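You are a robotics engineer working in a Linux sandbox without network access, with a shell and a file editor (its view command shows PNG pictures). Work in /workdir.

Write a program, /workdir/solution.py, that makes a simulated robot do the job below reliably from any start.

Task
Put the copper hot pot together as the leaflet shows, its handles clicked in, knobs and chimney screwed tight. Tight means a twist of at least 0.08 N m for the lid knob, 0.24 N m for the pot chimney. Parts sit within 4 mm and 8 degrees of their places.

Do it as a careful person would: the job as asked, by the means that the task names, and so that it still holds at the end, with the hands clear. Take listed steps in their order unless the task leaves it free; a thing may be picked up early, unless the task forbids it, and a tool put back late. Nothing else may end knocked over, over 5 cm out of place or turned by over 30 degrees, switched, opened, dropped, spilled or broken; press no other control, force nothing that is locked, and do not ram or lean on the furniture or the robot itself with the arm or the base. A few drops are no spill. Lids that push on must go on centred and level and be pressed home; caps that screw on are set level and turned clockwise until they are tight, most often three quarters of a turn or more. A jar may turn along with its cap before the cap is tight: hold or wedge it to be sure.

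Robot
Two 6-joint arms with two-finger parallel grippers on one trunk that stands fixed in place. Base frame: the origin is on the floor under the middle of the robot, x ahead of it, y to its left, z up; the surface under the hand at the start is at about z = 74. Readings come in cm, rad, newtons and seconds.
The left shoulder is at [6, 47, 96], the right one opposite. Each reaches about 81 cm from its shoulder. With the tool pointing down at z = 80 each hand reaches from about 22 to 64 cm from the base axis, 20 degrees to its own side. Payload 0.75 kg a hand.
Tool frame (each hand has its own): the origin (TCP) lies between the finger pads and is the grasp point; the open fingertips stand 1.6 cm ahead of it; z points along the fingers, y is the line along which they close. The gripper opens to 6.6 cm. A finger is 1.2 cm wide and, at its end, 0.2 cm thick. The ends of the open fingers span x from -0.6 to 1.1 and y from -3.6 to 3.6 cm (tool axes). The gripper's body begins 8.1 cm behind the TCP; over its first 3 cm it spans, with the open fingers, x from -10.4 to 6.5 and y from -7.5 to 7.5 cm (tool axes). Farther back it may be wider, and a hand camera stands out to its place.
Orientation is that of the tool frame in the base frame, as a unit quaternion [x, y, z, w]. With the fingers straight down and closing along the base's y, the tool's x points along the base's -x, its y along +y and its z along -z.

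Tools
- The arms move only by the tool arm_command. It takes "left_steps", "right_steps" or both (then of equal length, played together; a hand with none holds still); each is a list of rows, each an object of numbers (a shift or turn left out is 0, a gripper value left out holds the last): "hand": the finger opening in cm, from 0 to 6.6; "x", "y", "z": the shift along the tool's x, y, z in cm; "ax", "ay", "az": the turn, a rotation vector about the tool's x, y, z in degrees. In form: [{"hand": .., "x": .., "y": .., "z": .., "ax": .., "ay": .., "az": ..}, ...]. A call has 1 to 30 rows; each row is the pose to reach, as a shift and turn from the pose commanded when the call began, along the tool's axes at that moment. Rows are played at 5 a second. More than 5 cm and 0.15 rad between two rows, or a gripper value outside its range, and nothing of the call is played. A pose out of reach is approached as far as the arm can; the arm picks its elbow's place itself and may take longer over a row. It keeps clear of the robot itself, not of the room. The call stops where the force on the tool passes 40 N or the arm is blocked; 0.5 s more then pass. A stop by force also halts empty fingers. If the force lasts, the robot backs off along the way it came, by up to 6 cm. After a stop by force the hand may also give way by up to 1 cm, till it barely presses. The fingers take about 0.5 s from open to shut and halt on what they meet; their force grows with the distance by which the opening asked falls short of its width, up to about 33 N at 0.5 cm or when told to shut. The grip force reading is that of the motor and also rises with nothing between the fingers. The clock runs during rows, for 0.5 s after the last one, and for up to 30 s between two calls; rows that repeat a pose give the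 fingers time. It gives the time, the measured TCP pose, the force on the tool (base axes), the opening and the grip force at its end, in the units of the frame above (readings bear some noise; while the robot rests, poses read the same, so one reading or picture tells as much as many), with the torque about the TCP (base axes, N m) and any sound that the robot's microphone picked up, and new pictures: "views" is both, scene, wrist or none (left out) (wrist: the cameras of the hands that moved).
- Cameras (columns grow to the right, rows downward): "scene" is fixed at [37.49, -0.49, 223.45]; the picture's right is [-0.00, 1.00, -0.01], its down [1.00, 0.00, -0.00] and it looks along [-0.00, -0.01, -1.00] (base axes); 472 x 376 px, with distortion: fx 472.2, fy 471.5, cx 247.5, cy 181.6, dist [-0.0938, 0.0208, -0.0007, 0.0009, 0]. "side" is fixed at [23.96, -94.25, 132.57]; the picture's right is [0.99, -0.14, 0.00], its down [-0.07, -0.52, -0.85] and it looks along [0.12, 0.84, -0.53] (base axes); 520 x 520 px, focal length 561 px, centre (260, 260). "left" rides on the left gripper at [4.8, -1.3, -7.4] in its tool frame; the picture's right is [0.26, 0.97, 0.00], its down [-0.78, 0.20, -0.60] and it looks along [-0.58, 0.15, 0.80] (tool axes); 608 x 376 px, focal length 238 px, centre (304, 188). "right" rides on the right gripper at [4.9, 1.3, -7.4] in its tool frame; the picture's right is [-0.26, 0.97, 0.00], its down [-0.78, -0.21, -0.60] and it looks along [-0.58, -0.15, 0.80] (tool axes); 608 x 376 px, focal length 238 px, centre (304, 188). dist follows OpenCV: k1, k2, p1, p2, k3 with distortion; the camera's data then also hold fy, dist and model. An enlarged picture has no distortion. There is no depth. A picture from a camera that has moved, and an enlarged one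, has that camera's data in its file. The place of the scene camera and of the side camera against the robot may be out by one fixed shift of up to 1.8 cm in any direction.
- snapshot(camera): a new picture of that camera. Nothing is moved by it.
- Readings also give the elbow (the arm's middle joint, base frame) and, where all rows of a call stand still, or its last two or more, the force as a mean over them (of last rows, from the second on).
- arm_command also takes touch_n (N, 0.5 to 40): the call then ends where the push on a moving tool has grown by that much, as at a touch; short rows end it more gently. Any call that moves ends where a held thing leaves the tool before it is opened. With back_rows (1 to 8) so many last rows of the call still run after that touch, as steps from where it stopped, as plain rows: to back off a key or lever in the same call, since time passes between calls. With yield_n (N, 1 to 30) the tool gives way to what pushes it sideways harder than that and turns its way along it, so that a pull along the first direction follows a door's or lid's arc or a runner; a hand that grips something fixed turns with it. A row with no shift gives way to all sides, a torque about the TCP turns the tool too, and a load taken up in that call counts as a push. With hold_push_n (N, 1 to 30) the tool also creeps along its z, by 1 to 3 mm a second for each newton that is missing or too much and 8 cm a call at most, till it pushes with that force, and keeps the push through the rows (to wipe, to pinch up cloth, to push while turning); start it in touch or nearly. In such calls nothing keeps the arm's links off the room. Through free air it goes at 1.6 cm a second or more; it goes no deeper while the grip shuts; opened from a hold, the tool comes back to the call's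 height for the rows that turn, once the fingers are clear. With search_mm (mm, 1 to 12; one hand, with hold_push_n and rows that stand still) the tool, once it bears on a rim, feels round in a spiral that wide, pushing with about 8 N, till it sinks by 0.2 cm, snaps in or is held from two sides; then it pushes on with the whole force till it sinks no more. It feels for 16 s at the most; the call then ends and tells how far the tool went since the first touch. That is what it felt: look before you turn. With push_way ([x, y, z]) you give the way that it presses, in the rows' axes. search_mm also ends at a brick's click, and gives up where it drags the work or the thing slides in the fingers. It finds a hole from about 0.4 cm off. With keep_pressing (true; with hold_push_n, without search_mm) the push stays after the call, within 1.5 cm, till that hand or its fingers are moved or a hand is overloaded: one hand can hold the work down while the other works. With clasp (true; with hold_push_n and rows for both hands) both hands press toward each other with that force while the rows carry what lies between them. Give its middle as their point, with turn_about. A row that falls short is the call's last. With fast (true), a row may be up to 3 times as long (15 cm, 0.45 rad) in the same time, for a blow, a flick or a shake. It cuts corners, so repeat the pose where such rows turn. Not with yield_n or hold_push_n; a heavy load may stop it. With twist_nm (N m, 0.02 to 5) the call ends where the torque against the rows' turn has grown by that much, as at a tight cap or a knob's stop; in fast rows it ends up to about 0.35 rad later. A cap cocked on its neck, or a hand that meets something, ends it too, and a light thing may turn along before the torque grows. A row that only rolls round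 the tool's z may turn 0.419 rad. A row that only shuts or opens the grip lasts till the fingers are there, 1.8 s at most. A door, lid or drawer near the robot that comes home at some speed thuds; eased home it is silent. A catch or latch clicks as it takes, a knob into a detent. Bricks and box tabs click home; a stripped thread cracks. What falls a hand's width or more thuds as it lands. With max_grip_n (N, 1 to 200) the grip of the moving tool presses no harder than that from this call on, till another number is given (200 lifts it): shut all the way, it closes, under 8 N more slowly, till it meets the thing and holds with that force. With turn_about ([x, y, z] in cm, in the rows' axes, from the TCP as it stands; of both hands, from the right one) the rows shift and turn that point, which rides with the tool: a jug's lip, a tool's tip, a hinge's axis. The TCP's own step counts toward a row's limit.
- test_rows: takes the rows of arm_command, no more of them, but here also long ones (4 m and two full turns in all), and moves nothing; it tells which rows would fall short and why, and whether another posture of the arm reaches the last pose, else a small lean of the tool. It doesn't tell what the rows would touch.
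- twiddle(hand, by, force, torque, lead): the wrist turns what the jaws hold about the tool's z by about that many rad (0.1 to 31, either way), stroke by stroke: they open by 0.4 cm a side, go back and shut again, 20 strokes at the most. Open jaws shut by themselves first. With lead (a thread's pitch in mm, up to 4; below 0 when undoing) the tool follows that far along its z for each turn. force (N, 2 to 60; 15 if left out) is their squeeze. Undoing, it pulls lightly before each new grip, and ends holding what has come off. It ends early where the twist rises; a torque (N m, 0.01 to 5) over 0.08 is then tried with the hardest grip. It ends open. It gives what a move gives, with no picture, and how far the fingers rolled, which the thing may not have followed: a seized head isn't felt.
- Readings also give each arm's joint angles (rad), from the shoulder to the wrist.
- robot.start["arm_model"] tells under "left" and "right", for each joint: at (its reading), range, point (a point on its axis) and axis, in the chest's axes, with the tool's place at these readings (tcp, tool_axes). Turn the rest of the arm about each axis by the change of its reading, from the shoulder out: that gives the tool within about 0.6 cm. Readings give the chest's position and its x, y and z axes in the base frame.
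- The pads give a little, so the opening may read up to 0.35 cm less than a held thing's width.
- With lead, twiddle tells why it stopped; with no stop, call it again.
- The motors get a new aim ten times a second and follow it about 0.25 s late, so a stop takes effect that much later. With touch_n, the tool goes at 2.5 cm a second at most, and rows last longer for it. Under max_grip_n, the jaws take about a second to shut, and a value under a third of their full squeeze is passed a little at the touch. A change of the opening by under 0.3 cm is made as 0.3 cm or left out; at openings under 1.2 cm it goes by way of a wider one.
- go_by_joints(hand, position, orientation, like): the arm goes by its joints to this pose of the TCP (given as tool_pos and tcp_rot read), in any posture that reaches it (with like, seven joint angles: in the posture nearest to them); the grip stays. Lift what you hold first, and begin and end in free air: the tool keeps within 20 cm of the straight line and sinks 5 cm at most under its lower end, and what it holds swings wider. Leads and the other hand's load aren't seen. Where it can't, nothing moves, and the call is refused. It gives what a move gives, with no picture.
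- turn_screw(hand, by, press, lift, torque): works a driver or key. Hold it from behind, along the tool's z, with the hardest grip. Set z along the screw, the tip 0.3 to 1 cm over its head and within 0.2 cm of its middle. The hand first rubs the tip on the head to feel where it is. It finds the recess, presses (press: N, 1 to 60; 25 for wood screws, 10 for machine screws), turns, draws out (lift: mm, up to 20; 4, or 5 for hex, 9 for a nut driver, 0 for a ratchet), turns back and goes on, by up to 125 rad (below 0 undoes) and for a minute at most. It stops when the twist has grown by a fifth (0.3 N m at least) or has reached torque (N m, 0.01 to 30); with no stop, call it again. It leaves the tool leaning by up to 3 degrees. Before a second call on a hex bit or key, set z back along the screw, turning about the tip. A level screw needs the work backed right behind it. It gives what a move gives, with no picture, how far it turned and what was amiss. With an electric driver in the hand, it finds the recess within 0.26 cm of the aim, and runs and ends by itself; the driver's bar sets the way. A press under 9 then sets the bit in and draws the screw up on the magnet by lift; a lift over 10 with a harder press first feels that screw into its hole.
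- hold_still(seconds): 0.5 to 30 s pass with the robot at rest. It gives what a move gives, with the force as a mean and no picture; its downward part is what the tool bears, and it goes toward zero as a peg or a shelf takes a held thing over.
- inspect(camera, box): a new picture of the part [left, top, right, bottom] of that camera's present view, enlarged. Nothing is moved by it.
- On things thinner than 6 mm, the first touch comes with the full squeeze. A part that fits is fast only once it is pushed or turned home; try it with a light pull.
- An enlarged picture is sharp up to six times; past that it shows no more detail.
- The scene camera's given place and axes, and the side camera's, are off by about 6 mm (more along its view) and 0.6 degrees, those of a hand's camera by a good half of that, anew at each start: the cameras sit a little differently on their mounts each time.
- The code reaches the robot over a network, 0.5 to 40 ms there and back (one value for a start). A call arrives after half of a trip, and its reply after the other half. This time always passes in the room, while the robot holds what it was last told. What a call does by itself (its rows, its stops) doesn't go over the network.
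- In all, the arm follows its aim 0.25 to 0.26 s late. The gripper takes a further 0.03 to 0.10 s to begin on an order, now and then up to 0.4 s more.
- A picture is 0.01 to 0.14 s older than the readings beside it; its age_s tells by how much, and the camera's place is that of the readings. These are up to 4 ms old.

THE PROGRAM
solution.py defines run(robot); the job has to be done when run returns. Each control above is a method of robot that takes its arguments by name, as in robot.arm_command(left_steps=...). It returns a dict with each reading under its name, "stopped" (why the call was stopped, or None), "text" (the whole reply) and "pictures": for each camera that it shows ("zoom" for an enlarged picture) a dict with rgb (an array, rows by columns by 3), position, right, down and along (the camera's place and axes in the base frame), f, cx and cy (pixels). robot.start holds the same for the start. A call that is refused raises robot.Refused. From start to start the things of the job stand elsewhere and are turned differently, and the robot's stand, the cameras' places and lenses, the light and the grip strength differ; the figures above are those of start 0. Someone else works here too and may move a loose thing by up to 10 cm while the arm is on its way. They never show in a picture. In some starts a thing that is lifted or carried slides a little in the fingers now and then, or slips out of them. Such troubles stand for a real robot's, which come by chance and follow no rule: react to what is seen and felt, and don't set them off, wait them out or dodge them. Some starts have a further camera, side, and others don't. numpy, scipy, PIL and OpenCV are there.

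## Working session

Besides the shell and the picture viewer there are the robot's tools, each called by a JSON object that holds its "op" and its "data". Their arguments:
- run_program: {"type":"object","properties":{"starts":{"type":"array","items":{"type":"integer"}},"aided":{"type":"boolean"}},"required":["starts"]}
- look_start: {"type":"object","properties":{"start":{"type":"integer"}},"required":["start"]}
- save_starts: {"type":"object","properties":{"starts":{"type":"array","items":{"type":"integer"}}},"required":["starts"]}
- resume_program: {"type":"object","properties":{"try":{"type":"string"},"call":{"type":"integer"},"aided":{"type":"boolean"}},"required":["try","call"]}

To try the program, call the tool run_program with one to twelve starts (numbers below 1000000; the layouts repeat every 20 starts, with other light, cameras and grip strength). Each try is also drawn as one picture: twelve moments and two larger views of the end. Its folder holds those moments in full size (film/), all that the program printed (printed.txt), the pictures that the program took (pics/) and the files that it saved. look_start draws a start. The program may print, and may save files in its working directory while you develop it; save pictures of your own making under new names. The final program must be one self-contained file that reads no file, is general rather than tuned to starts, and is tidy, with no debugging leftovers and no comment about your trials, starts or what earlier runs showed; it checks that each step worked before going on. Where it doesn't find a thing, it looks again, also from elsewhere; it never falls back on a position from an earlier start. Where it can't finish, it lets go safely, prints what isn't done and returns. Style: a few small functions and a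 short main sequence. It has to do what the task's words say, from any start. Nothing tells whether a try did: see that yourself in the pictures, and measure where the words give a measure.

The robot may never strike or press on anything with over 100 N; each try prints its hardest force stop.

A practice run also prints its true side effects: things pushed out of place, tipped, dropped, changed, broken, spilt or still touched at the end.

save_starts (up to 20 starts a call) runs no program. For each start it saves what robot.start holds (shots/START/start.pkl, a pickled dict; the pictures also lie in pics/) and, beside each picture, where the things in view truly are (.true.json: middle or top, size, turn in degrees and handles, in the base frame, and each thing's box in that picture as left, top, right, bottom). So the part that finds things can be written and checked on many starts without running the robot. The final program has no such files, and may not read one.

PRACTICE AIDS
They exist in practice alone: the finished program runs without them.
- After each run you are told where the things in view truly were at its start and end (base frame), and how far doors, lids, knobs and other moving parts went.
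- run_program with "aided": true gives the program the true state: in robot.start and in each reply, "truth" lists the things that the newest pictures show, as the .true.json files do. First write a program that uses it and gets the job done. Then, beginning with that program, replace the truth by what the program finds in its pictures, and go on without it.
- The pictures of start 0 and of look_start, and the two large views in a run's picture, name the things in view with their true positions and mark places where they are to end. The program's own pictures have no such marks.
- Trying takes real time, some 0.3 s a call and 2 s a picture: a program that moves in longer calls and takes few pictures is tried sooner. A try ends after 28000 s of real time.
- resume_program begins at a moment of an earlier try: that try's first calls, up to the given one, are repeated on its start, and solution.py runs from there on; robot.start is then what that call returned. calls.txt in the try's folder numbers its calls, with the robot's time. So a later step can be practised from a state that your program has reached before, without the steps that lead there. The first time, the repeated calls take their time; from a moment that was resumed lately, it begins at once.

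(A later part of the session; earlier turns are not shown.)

View /workdir/pics/all_scene.png

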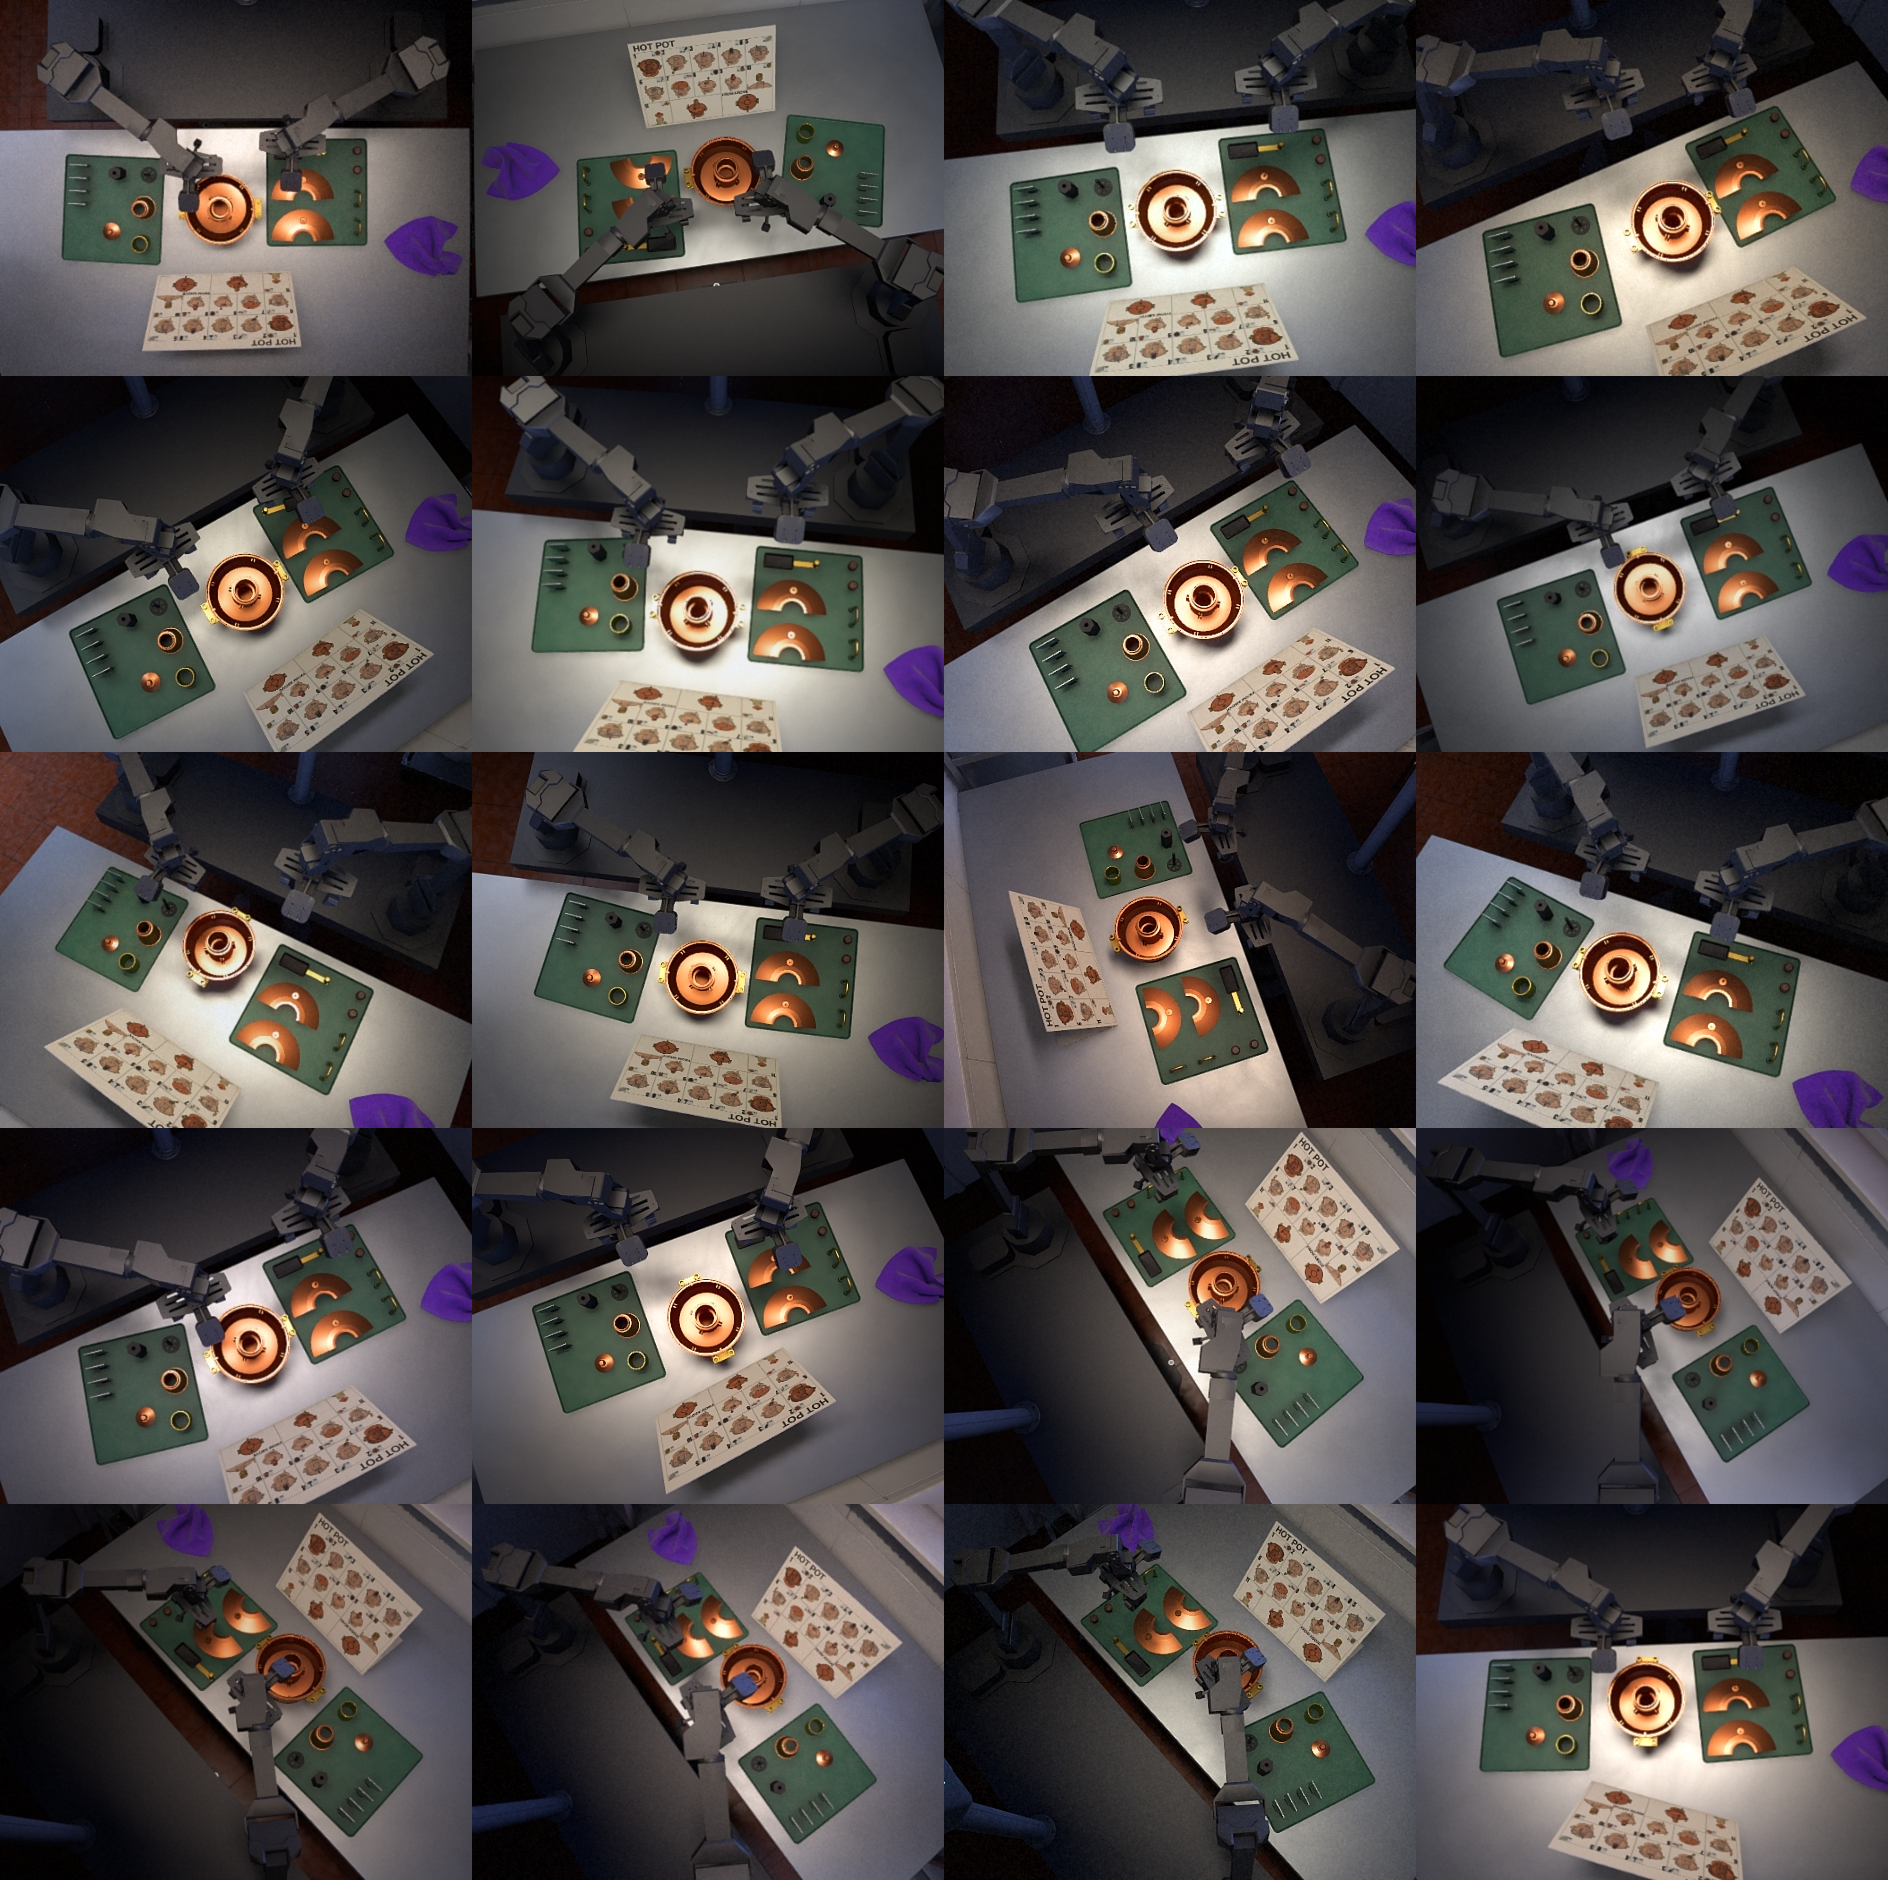

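```bash
cd /workdir; cat > solution.py <<'E'
from PIL import Image
def run(robot):
    print([a for a in dir(robot) if not a.startswith('__')])
    def z(cam, box, name):
        r = robot.inspect(camera=cam, box=box)
        p = r['pictures']['zoom']
        print(name, r['text'][:300], {k:(v if k!='rgb' else v.shape) for k,v in p.items()})
        Image.fromarray(p['rgb']).save(name+'.png')
    z('scene',[150,20,310,135],'leaf_all')
    z('scene',[152,30,232,90],'leaf_a')
    z('scene',[225,20,305,80],'leaf_b')
    z('scene',[160,70,240,130],'leaf_c')
    z('scene',[228,62,308,122],'leaf_d')
    z('side',[230,170,400,320],'side_pot')
    z('side',[240,300,460,500],'side_mat')
E
```

```text
(no output)
```

{"op": "run_program", "data": {"starts": [1], "aided": true}}

```text
start 1: the program ran to its end; ended at 1 s after 7 calls; force stops 0; side effects: none; picture: runs/002_start1/film.png
truly, at the start (base frame, cm): copper hot pot middle [49.5, -8.0, 81.2], turned -90.0 degrees; ash pan middle [32.9, 17.7, 76.0], turned 178.0 degrees; fire grate middle [39.9, -28.4, 78.5], turned -105.0 degrees; charcoal stick middle [37.6, -37.1, 78.1], turned -105.0 degrees; broth divider middle [32.5, -48.3, 76.9], turned -105.0 degrees; broth divider middle [36.4, -49.3, 76.9], turned -105.0 degrees; broth divider middle [40.3, -50.4, 76.9], turned -105.0 degrees; broth divider middle [44.1, -51.4, 76.9], turned -105.0 degrees; half lid middle [42.9, 18.2, 75.9], turned -92.0 degrees; half lid middle [55.7, 17.7, 75.9], turned -92.0 degrees; draught pipe middle [60.4, -34.9, 76.9], turned -105.0 degrees; damper cap middle [54.9, -43.8, 76.1], turned -105.0 degrees; loop handle middle [48.2, 35.0, 77.3], turned -92.0 degrees; loop handle middle [57.2, 34.6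, 77.3], turned -92.0 degrees; lid knob middle [33.2, 35.7, 75.7], turned -92.0 degrees; lid knob middle [39.2, 35.4, 75.7], turned -92.0 degrees
truly, at the end (base frame, cm): copper hot pot middle [49.5, -8.0, 81.2], turned -90.0 degrees; ash pan middle [32.9, 17.7, 76.0], turned 178.0 degrees; fire grate middle [39.9, -28.4, 78.5], turned -105.0 degrees; charcoal stick middle [37.6, -37.1, 78.1], turned -105.0 degrees; broth divider middle [32.5, -48.3, 76.9], turned -105.0 degrees; broth divider middle [36.4, -49.3, 76.9], turned -105.0 degrees; broth divider middle [40.3, -50.4, 76.9], turned -105.0 degrees; broth divider middle [44.1, -51.4, 76.9], turned -105.0 degrees; half lid middle [42.9, 18.2, 75.9], turned -92.0 degrees; half lid middle [55.7, 17.7, 75.9], turned -92.0 degrees; draught pipe middle [60.4, -34.9, 76.9], turned -105.0 degrees; damper cap middle [54.9, -43.8, 76.1], turned -105.0 degrees; loop handle middle [48.2, 35.0, 77.3], turned -92.0 degrees; loop handle middle [57.2, 34.6, 77.3], turned -92.0 degrees; lid knob middle [33.2, 35.7, 75.7], turned -92.0 degrees; lid knob middle [39.2, 35.4, 75.7], turned -92.0 degrees
['Refused', '_answer', '_n', 'start']
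leaf_all 2.91 times; it has an f, cx and cy of its own {'position': array([ 10.26,   0.35, 219.21]), 'right': array([-0.1423, -0.9898,  0.    ]), 'down': array([-0.9546,  0.1372, -0.2645]), 'along': array([ 0.2618, -0.0376, -0.9644]), 'f': 1384.9, 'cx': 288.1, 'cy': 494.9, 'age_s': 0.034, 'rgb': (376, 472, 3)}
leaf_a 5.80 times; it has an f, cx and cy of its own {'position': array([ 10.26,   0.35, 219.21]), 'right': array([-0.1423, -0.9898,  0.    ]), 'down': array([-0.9546,  0.1372, -0.2645]), 'along': array([ 0.2618, -0.0376, -0.9644]), 'f': 2762.4, 'cx': 562.2, 'cy': 901.6, 'age_s': 0.03, 'rgb': (376, 472, 3)}
leaf_b 5.84 times; it has an f, cx and cy of its own {'position': array([ 10.26,   0.35, 219.21]), 'right': array([-0.1423, -0.9898,  0.    ]), 'down': array([-0.9546,  0.1372, -0.2645]), 'along': array([ 0.2618, -0.0376, -0.9644]), 'f': 2777.4, 'cx': 133.0, 'cy': 963.8, 'age_s': 0.05, 'rgb': (376, 472, 3)}
leaf_c 5.84 times; it has an f, cx and cy of its own {'position': array([ 10.26,   0.35, 219.21]), 'right': array([-0.1423, -0.9898,  0.    ]), 'down': array([-0.9546,  0.1372, -0.2645]), 'along': array([ 0.2618, -0.0376, -0.9644]), 'f': 2780.3, 'cx': 515.8, 'cy': 668.2, 'age_s': 0.026, 'rgb': (376, 472, 3)}
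leaf_d 5.86 times; it has an f, cx and cy of its own {'position': array([ 10.26,   0.35, 219.21]), 'right': array([-0.1423, -0.9898,  0.    ]), 'down': array([-0.9546,  0.1372, -0.2645]), 'along': array([ 0.2618, -0.0376, -0.9644]), 'f': 2789.4, 'cx': 115.1, 'cy': 716.7, 'age_s': 0.026, 'rgb': (376, 472, 3)}
side_pot 3.06 times; it has an f, cx and cy of its own {'position': array([ 21.12, -92.76, 128.71]), 'right': array([ 0.9719, -0.2352,  0.    ]), 'down': array([-0.1125, -0.4649, -0.8782]), 'along': array([ 0.2066,  0.8535, -0.4784]), 'f': 1785.7, 'cx': 91.8, 'cy': 305.9, 'age_s': 0.046, 'rgb': (520, 520, 3)}
side_mat 2.36 times; it has an f, cx and cy of its own {'position': array([ 21.12, -92.76, 128.71]), 'right': array([ 0.9719, -0.2352,  0.    ]), 'down': array([-0.1125, -0.4649, -0.8782]), 'along': array([ 0.2066,  0.8535, -0.4784]), 'f': 1379.8, 'cx': 47.3, 'cy': -70.9, 'age_s': 0.045, 'rgb': (520, 520, 3)}
```

```bash
cd /workdir; ls runs/002_start1 runs/002_start1/*/ | head -60; cat > mont.py <<'E'
import sys
from PIL import Image
def mont(files,out,cols=2,scale=1.0):
    ims=[Image.open(f).convert('RGB') if isinstance(f,str) else f for f in files]
    if scale!=1: ims=[i.resize((int(i.width*scale),int(i.height*scale)),Image.LANCZOS) for i in ims]
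    w=max(i.width for i in ims);h=max(i.height for i in ims)
    rows=(len(ims)+cols-1)//cols
    W=Image.new('RGB',(w*cols,h*rows))
    for k,i in enumerate(ims): W.paste(i,((k%cols)*w,(k//cols)*h))
    W.save(out)
if __name__=='__main__':
    mont(sys.argv[4:],sys.argv[1],int(sys.argv[2]),float(sys.argv[3]))
E
cd runs/002_start1; python3 ../../mont.py ../../pics/m.png 2 1.7 leaf_a.png leaf_b.png leaf_c.png leaf_d.png
```

```text
runs/002_start1:
calls.txt
film
film.png
leaf_a.png
leaf_all.png
leaf_b.png
leaf_c.png
leaf_d.png
pics
printed.txt
side_mat.png
side_pot.png
solution.py

runs/002_start1/film/:
00_0s.png
01_0s.png
02_0s.png
03_0s.png
04_0s.png
05_0s.png
06_1s.png
07_1s.png
08_1s.png
09_1s.png
10_1s.png
11_1s.png

runs/002_start1/pics/:
000_left.json
000_left.png
000_right.json
000_right.png
000_scene.json
000_scene.png
000_side.json
000_side.png
001_zoom.json
001_zoom.png
002_zoom.json
002_zoom.png
003_zoom.json
003_zoom.png
004_zoom.json
004_zoom.png
005_zoom.json
005_zoom.png
006_zoom.json
006_zoom.png
007_zoom.json
007_zoom.png
```

View /workdir/pics/m.png

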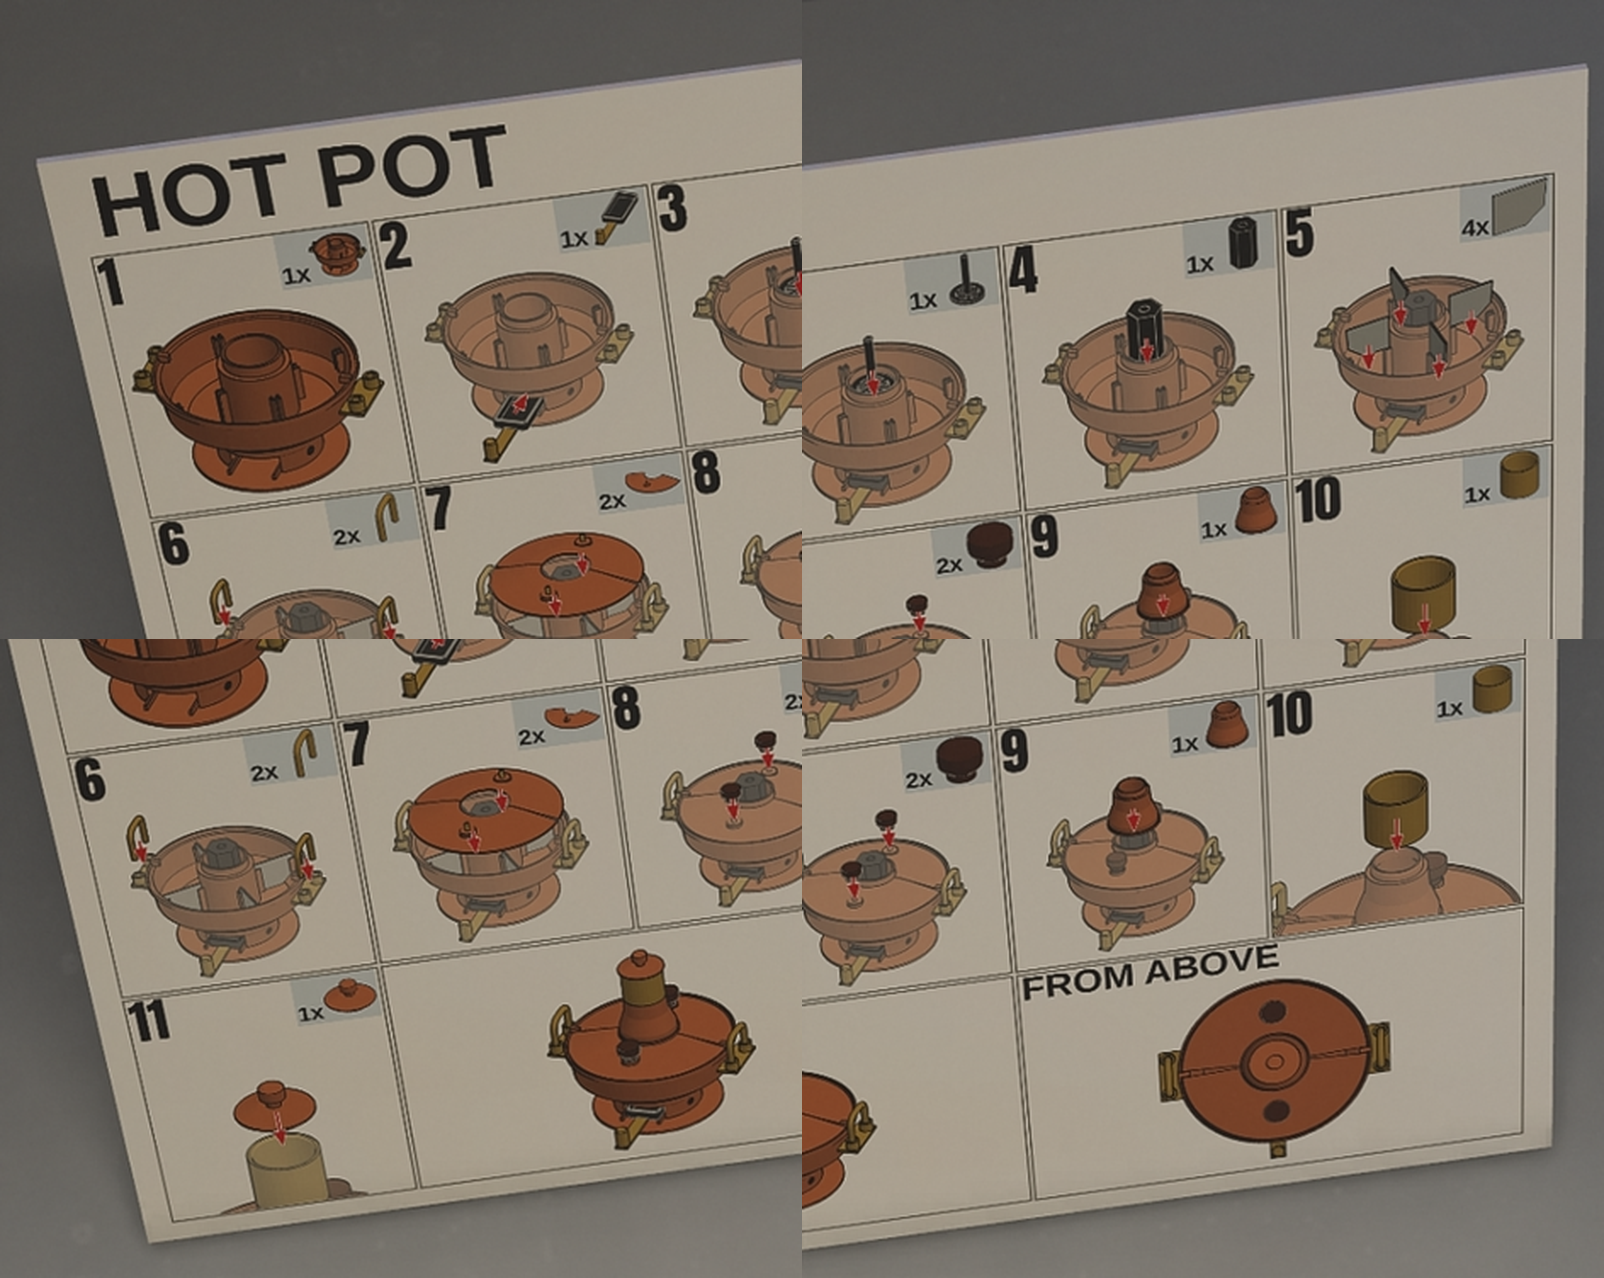

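```bash
cd /workdir/runs/002_start1; python3 ../../mont.py ../../pics/m.png 2 1.5 side_pot.png side_mat.png; cat calls.txt
```

```text
1 0.1 s inspect
2 0.2 s inspect
3 0.3 s inspect
4 0.4 s inspect
5 0.5 s inspect
6 0.6 s inspect
7 0.8 s inspect
```

View /workdir/pics/m.png

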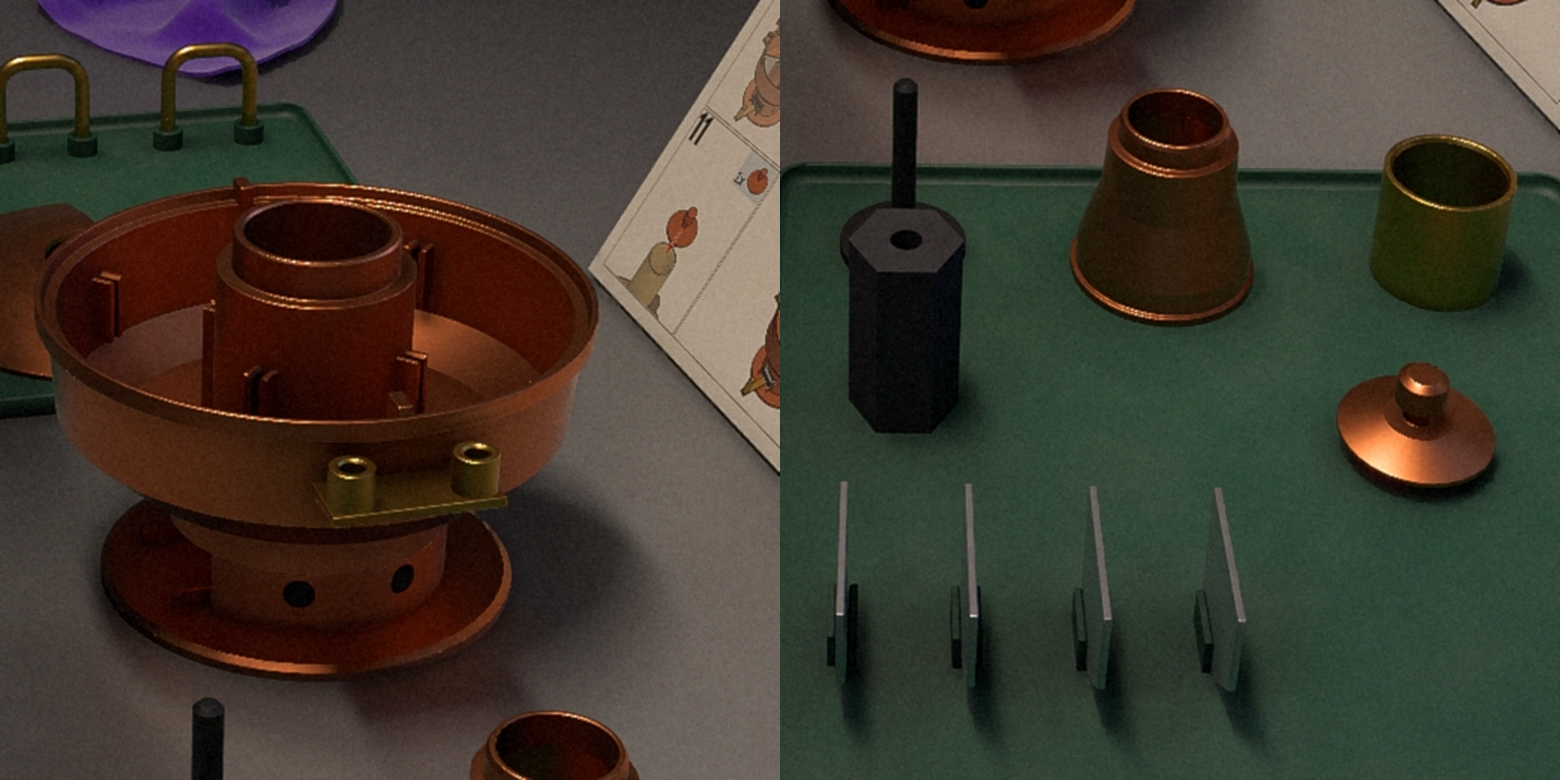

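View /workdir/runs/002_start1/film.png

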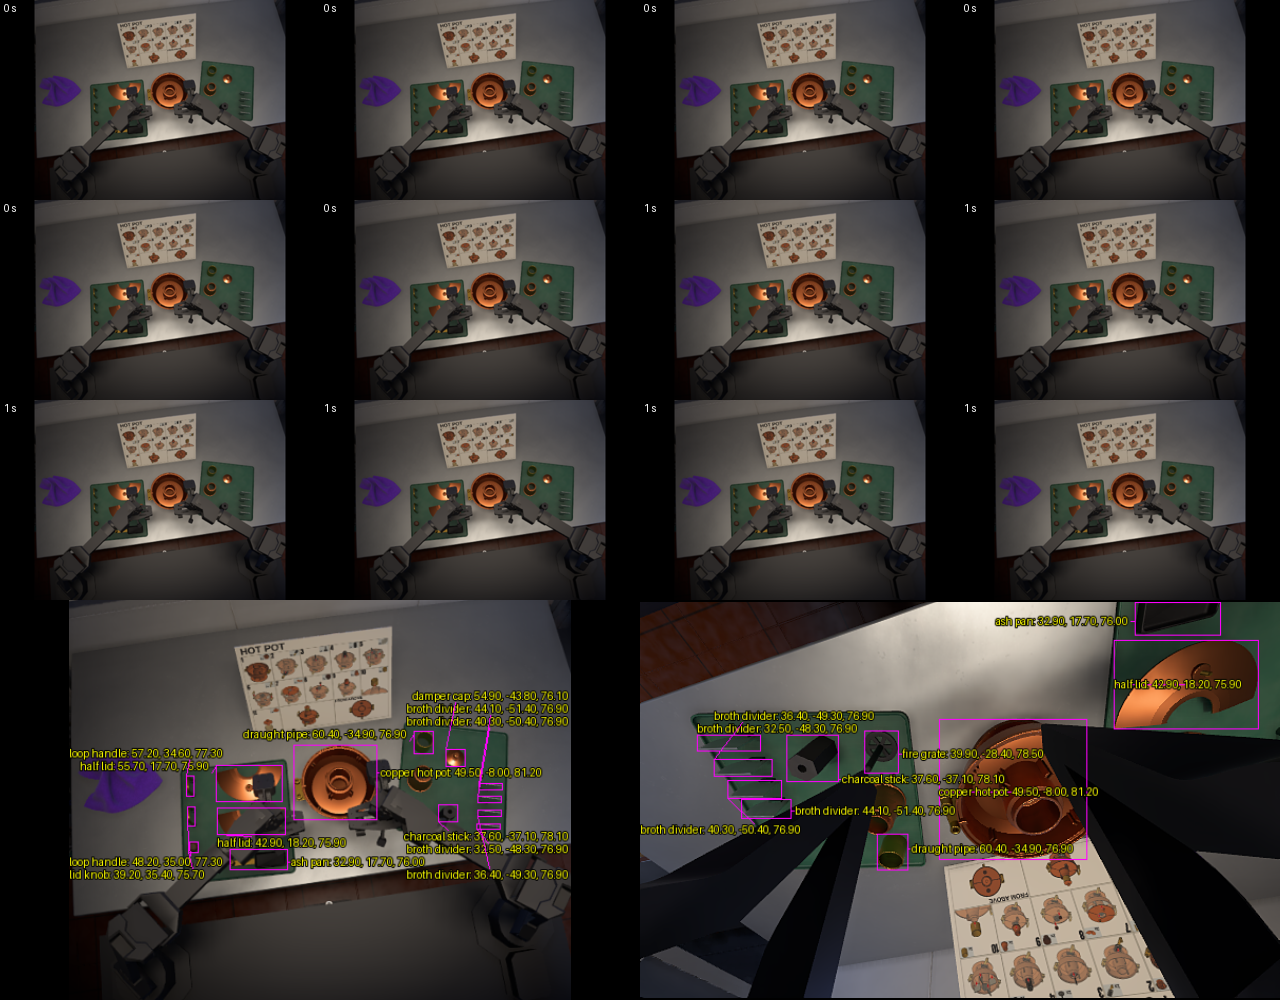

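```bash
mkdir -p /workdir/dev; cd /workdir; cat > dev/base0.py <<'E'
import time, pickle, os, sys
import numpy as np
from PIL import Image
from scipy.spatial.transform import Rotation as Rot
np.set_printoptions(precision=2, suppress=True, linewidth=160)
DOWN = np.diag([-1., 1., -1.])
def pose(R, p):
    T = np.eye(4); T[:3,:3] = R; T[:3,3] = p; return T
def rot(v): return Rot.from_rotvec(np.radians(v)).as_matrix()
def down(p, yaw=0, pitch=0):
    return pose(rot([0,0,yaw]) @ rot([0,-pitch,0]) @ DOWN, p)
inv = np.linalg.inv
LOG = []
class Bot:
    def __init__(s, robot):
        s.r = robot; s.last = robot.start
        s.cmd = {h: s.read(h) for h in ('left','right')}
    def read(s, h):
        return pose(Rot.from_quat(s.last[h+'_tcp_rot']).as_matrix(), s.last[h+'_tool_pos'])
    def call(s, name, tag='', **k):
        t0 = time.time()
        r = getattr(s.r, name)(**k)
        if 'left_tool_pos' in r: s.last = r
        LOG.append(dict(name=name, tag=tag, args=k, reply=r, cmd={h: T.copy() for h, T in s.cmd.items()}, dt=time.time()-t0))
        return r
    def joints(s, h, T):
        s.cmd[h] = T
        return s.call('go_by_joints', hand=h, position=list(T[:3,3]), orientation=list(Rot.from_matrix(T[:3,:3]).as_quat()))
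    def move(s, h, T, step=3., ang=7., hand=None, tag='', rest=0, **k):
        while True:
            D = inv(s.cmd[h]) @ T
            v = Rot.from_matrix(D[:3,:3]).as_rotvec(degrees=True); p = D[:3,3]
            n = max(1, int(np.ceil(max(np.linalg.norm(p)/step, np.linalg.norm(v)/ang))))
            m = min(n, 30-rest)
            rows = [dict(zip(('x','y','z','ax','ay','az'), map(float, np.r_[p, v]*(i+1)/n))) for i in range(m)]
            rows += [dict(rows[-1]) for _ in range(rest)]
            if hand is not None:
                for r in rows: r['hand'] = hand
            s.cmd[h] = s.cmd[h] @ pose(rot(v*m/n), p*m/n)
            r = s.call('arm_command', tag=tag, **{h+'_steps': rows}, **k)
            if r['stopped']: print('stopped', tag, r['stopped'])
            if m == n or r['stopped']: return r
    def zoom(s, cam, P, size, tag=''):
        c = s.camera(cam)
        d = np.array(P) - c['position']
        x, y, z = d @ c['right'], d @ c['down'], d @ c['along']
        x, y = x/z, y/z
        if 'dist' in c:
            r2 = x*x+y*y; k = 1+c['dist'][0]*r2+c['dist'][1]*r2*r2; x, y = x*k, y*k
        u, v = c['cx']+c['f']*x, c['cy']+c['f']*y
        H, W = c['rgb'].shape[:2]
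        hh = min(H/2, max(H/12, c['f']*size/2/z)); hw = hh*W/H
        u = np.clip(u, hw, W-hw); v = np.clip(v, hh, H-hh)
        r = s.call('inspect', tag=tag, camera=cam, box=[int(round(a)) for a in (u-hw, v-hh, u+hw, v+hh)])
        return r['pictures']['zoom']
    def camera(s, cam):
        c = dict(s.r.start['pictures'][cam])
        if cam in ('left','right'):
            T0 = pose(Rot.from_quat(s.r.start[cam+'_tcp_rot']).as_matrix(), s.r.start[cam+'_tool_pos'])
            C = s.read(cam) @ inv(T0) @ pose(np.c_[c['right'], c['down'], c['along']], c['position'])
            c.update(right=C[:3,0], down=C[:3,1], along=C[:3,2], position=C[:3,3])
        return c
    def snap(s, cam, tag=''):
        return s.call('snapshot', tag=tag, camera=cam)['pictures'][cam]
    def aim(s, h, P, dist, az, el):
        """tool pose whose camera looks at P from dist, azimuth az (direction of view), el below the horizon"""
        T = down([0,0,0], az + (-15 if h=='left' else 15), 53.5-el)
        c = s.r.start['pictures'][h]
        T0 = pose(Rot.from_quat(s.r.start[h+'_tcp_rot']).as_matrix(), s.r.start[h+'_tool_pos'])
        M = inv(T0) @ pose(np.c_[c['right'], c['down'], c['along']], c['position'])
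        C = T @ M
        d = C[:3,2]*np.cos(.42) - C[:3,1]*np.sin(.42)
        T[:3,3] = np.array(P) - d*dist - C[:3,3]
        return T
def dump():
    pickle.dump(LOG, open('log.pkl','wb'))
E
cat dev/base0.py > solution.py; cat >> solution.py <<'E'
def run(robot):
    print(os.getcwd(), os.path.exists('/workdir/dev/base0.py'), os.cpu_count())
    b = Bot(robot)
    try:
        r=b.joints('left', down([25,40,105],0)); print(r['text'])
        b.joints('right', down([25,-45,105],0))
        b.snap('scene','s'); b.snap('side','s')
        for n,P,sz in [('pot',[44.5,-8,84],26),('pan',[27.5,16.5,75],16),('lid',[37.5,17.5,75],18),('knob',[30,34.5,75],16),('handle',[46,34.5,77],16),('grate',[34,-35,77],16),('div',[37,-52,77],16),('chim',[50,-36,77],22)]:
            b.zoom('scene',P,sz,n)
        b.zoom('side',[44.5,-8,82],26,'pot')
        b.zoom('side',[34,-35,78],12,'grate')
        b.zoom('side',[50,-35,78],18,'chim')
        b.zoom('side',[30,25,78],18,'pan')
        b.zoom('side',[46,34,78],18,'handle')
        for P in ([40,-30,100],[45,-10,100],[45,-10,95],[45,-10,100],[45,-9,100],[45,-8,100],[45,-9,100],[45,-10,100],[35,-20,92]):
            T=down(P,0)
            r=b.move('right',T,tag='mv')
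            D=b.read('right')
            print(P, D[:3,3]-P, Rot.from_matrix(D[:3,:3]@T[:3,:3].T).as_rotvec(degrees=True), r['right_ft_force'], r['t'], round(LOG[-1]['dt'],2))
        print(r['text'])
        b.zoom('side',[35,-20,100],30,'gripper')
        b.zoom('scene',[35,-20,100],30,'gripper')
        b.move('right',down([35,-20,92],90),tag='mv')
        b.zoom('side',[35,-20,100],30,'gripper')
        b.zoom('scene',[35,-20,100],30,'gripper')
        b.snap('right')
        print([(l['name'],round(l['dt'],1)) for l in LOG])
    finally:
        dump()
E
```

```text
(no output)
```

{"op": "run_program", "data": {"starts": [0], "aided": true}}

```text
start 0: the program ran to its end; ended at 17 s after 32 calls; force stops 0; side effects: none; picture: runs/003_start0/film.png
truly, at the start (base frame, cm): copper hot pot middle [44.5, -8.0, 81.2], turned -90.0 degrees; ash pan middle [27.5, 16.5, 76.0], turned -180.0 degrees; fire grate middle [34.2, -31.0, 78.5], turned -93.0 degrees; charcoal stick middle [33.8, -40.0, 78.1], turned -93.0 degrees; broth divider middle [31.1, -52.0, 76.9], turned -93.0 degrees; broth divider middle [35.1, -52.2, 76.9], turned -93.0 degrees; broth divider middle [39.1, -52.4, 76.9], turned -93.0 degrees; broth divider middle [43.1, -52.6, 76.9], turned -93.0 degrees; half lid middle [37.5, 17.5, 75.9], turned -90.0 degrees; half lid middle [50.3, 17.5, 75.9], turned -90.0 degrees; draught pipe middle [55.6, -33.1, 76.9], turned -93.0 degrees; damper cap middle [52.1, -42.9, 76.1], turned -93.0 degrees; loop handle middle [42.0, 34.5, 77.3], turned -90.0 degrees; loop handle middle [51.0, 34.5, 77.3], turned -90.0 degrees; lid knob middle [27.0, 34.5, 75.7], turned -90.0 degrees; lid knob middle [33.0, 34.5, 75.7],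 turned -90.0 degrees
truly, at the end (base frame, cm): copper hot pot middle [44.5, -8.0, 81.2], turned -90.0 degrees; ash pan middle [27.5, 16.5, 76.0], turned -180.0 degrees; fire grate middle [34.2, -31.0, 78.5], turned -93.0 degrees; charcoal stick middle [33.8, -40.0, 78.1], turned -93.0 degrees; broth divider middle [31.1, -52.0, 76.9], turned -93.0 degrees; broth divider middle [35.1, -52.2, 76.9], turned -93.0 degrees; broth divider middle [39.1, -52.4, 76.9], turned -93.0 degrees; broth divider middle [43.1, -52.6, 76.9], turned -93.0 degrees; half lid middle [37.5, 17.5, 75.9], turned -90.0 degrees; half lid middle [50.3, 17.5, 75.9], turned -90.0 degrees; draught pipe middle [55.6, -33.1, 76.9], turned -93.0 degrees; damper cap middle [52.1, -42.9, 76.1], turned -93.0 degrees; loop handle middle [42.0, 34.5, 77.3], turned -90.0 degrees; loop handle middle [51.0, 34.5, 77.3], turned -90.0 degrees; lid knob middle [27.0, 34.5, 75.7], turned -90.0 degrees; lid knob middle [33.0, 34.5, 75.7], turned -90.0 degrees

right_tcp_rot: [-0.002, 1.0, -0.003, -0.002]
right_ft_force: [3.9, 4.2, 4.3]
right_torque: [-0.12, 0.19, -0.03]
right_finger_gap: 6.6
right_finger_force: 0.0
right_joint angles: [0.895, 0.237, 0.0, 1.426, 0.0, 1.485, 0.892]
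right_elbow: [14.01, -37.02, 123.82]
chest position: [0.0, 0.03, 95.99]
chest axes: [[1.0, 0.0, 0.0], [0.0, 1.0, 0.0], [0.0, 0.0, 1.0]]
[40, -30, 100] [-0.44 -0.52 -0.55] [-0.46  0.92 -0.11] [-8.8, -6.1, -2.5] 5.7 2.23
[45, -10, 100] [-0.09 -0.35 -0.69] [-0.69  0.69 -0.11] [-15.0, -15.1, -6.4] 7.7 1.87
[45, -10, 95] [-0.01 -0.29 -1.01] [-1.03  1.15 -0.11] [6.8, 7.7, 3.3] 8.6 0.93
[45, -10, 100] [-0.03 -0.3  -0.67] [-0.57  0.69 -0.11] [-15.2, -15.1, -7.1] 9.6 1.64
[45, -9, 100] [ 0.05 -0.28 -0.62] [-0.69  0.69 -0.11] [-14.6, -16.6, -6.6] 10.3 0.77
[45, -8, 100] [ 0.01 -0.27 -0.61] [-0.69  0.69 -0.11] [-15.2, -15.7, -6.0] 11.0 0.82
[45, -9, 100] [-0.1   0.1  -2.93] [-2.29  2.29 -0.23] [18.4, 18.3, 3.4] 11.8 0.95
[45, -10, 100] [ 0.05  0.18 -2.88] [-2.18  2.29 -0.23] [20.5, 19.5, 3.7] 12.5 0.9
[35, -20, 92] [-0.09 -0.13 -1.34] [-1.72  1.83 -0.11] [8.4, 9.2, -2.1] 14.2 1.91
t: 14.2
left_tool_pos: [25.03, 39.97, 104.59]
left_tcp_rot: [-0.002, 1.0, 0.002, -0.009]
left_ft_force: [4.8, -2.1, 1.8]
left_torque: [0.02, 0.13, 0.01]
left_finger_gap: 6.6
left_finger_force: 0.0
left_joint angles: [0.353, -0.508, 0.0, 2.096, 0.002, 1.571, 0.354]
left_elbow: [-2.8, 50.19, 125.11]
right_tool_pos: [34.91, -20.13, 90.66]
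right_tcp_rot: [0.001, 1.0, -0.015, -0.016]
right_ft_force: [8.4, 9.2, -2.1]
right_torque: [-0.12, 0.14, -0.02]
right_finger_gap: 6.6
right_finger_force: 0.0
right_joint angles: [0.749, 0.253, 0.0, 1.765, 0.0, 1.168, 0.752]
right_elbow: [15.7, -37.99, 123.59]
right joints allow a turn about the tool's z of: [2.269, -3.665]
chest position: [0.0, 0.03, 95.99]
chest axes: [[1.0, 0.0, 0.0], [0.0, 1.0, 0.0], [0.0, 0.0, 1.0]]
[('go_by_joints', 1.9), ('go_by_joints', 1.8), ('snapshot', 1.3), ('snapshot', 1.1), ('inspect', 1.1), ('inspect', 1.0), ('inspect', 1.0), ('inspect', 0.9), ('inspect', 1.0), ('inspect', 1.1), ('inspect', 1.1), ('inspect', 1.0), ('inspect', 1.3), ('inspect', 1.0), ('inspect', 1.1), ('inspect', 1.0), ('inspect', 1.0), ('arm_command', 2.2), ('arm_command', 1.9), ('arm_command', 0.9), ('arm_command', 1.6), ('arm_command', 0.8), ('arm_command', 0.8), ('arm_command', 0.9), ('arm_command', 0.9), ('arm_command', 1.9), ('inspect', 1.8), ('inspect', 1.0), ('arm_command', 3.0), ('inspect', 1.0), ('inspect', 1.0), ('snapshot', 0.8)]
```

```bash
cd /workdir/runs/003_start0; head -3 printed.txt; ls pics | tr '\n' ' '; python3 ../../mont.py ../../pics/m.png 3 1.25 pics/00[5-9]_zoom.png pics/01[0-2]_zoom.png;  python3 ../../mont.py ../../pics/m2.png 3 1.15 pics/01[3-7]_zoom.png pics/027_zoom.png pics/028_zoom.png pics/030_zoom.png pics/031_zoom.png
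```

```text
/workdir/runs/003_start0 True 2
t: 1.7
left_tool_pos: [25.14, 39.82, 104.68]
000_left.json 000_left.png 000_right.json 000_right.png 000_scene.json 000_scene.png 000_side.json 000_side.png 003_scene.json 003_scene.png 004_side.json 004_side.png 005_zoom.json 005_zoom.png 006_zoom.json 006_zoom.png 007_zoom.json 007_zoom.png 008_zoom.json 008_zoom.png 009_zoom.json 009_zoom.png 010_zoom.json 010_zoom.png 011_zoom.json 011_zoom.png 012_zoom.json 012_zoom.png 013_zoom.json 013_zoom.png 014_zoom.json 014_zoom.png 015_zoom.json 015_zoom.png 016_zoom.json 016_zoom.png 017_zoom.json 017_zoom.png 029_zoom.json 029_zoom.png 030_zoom.json 030_zoom.png 032_zoom.json 032_zoom.png 033_zoom.json 033_zoom.png 034_right.json 034_right.png Traceback (most recent call last):
  File "/workdir/runs/003_start0/../../mont.py", line 12, in <module>
    mont(sys.argv[4:],sys.argv[1],int(sys.argv[2]),float(sys.argv[3]))
    ~~~~^^^^^^^^^^^^^^^^^^^^^^^^^^^^^^^^^^^^^^^^^^^^^^^^^^^^^^^^^^^^^^
  File "/workdir/runs/003_start0/../../mont.py", line 4, in mont
    ims=[Image.open(f).convert('RGB') if isinstance(f,str) else f for f in files]
         ~~~~~~~~~~^^^
    fp = builtins.open(filename, "rb")
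FileNotFoundError: [Errno 2] No such file or directory: 'pics/027_zoom.png'
```

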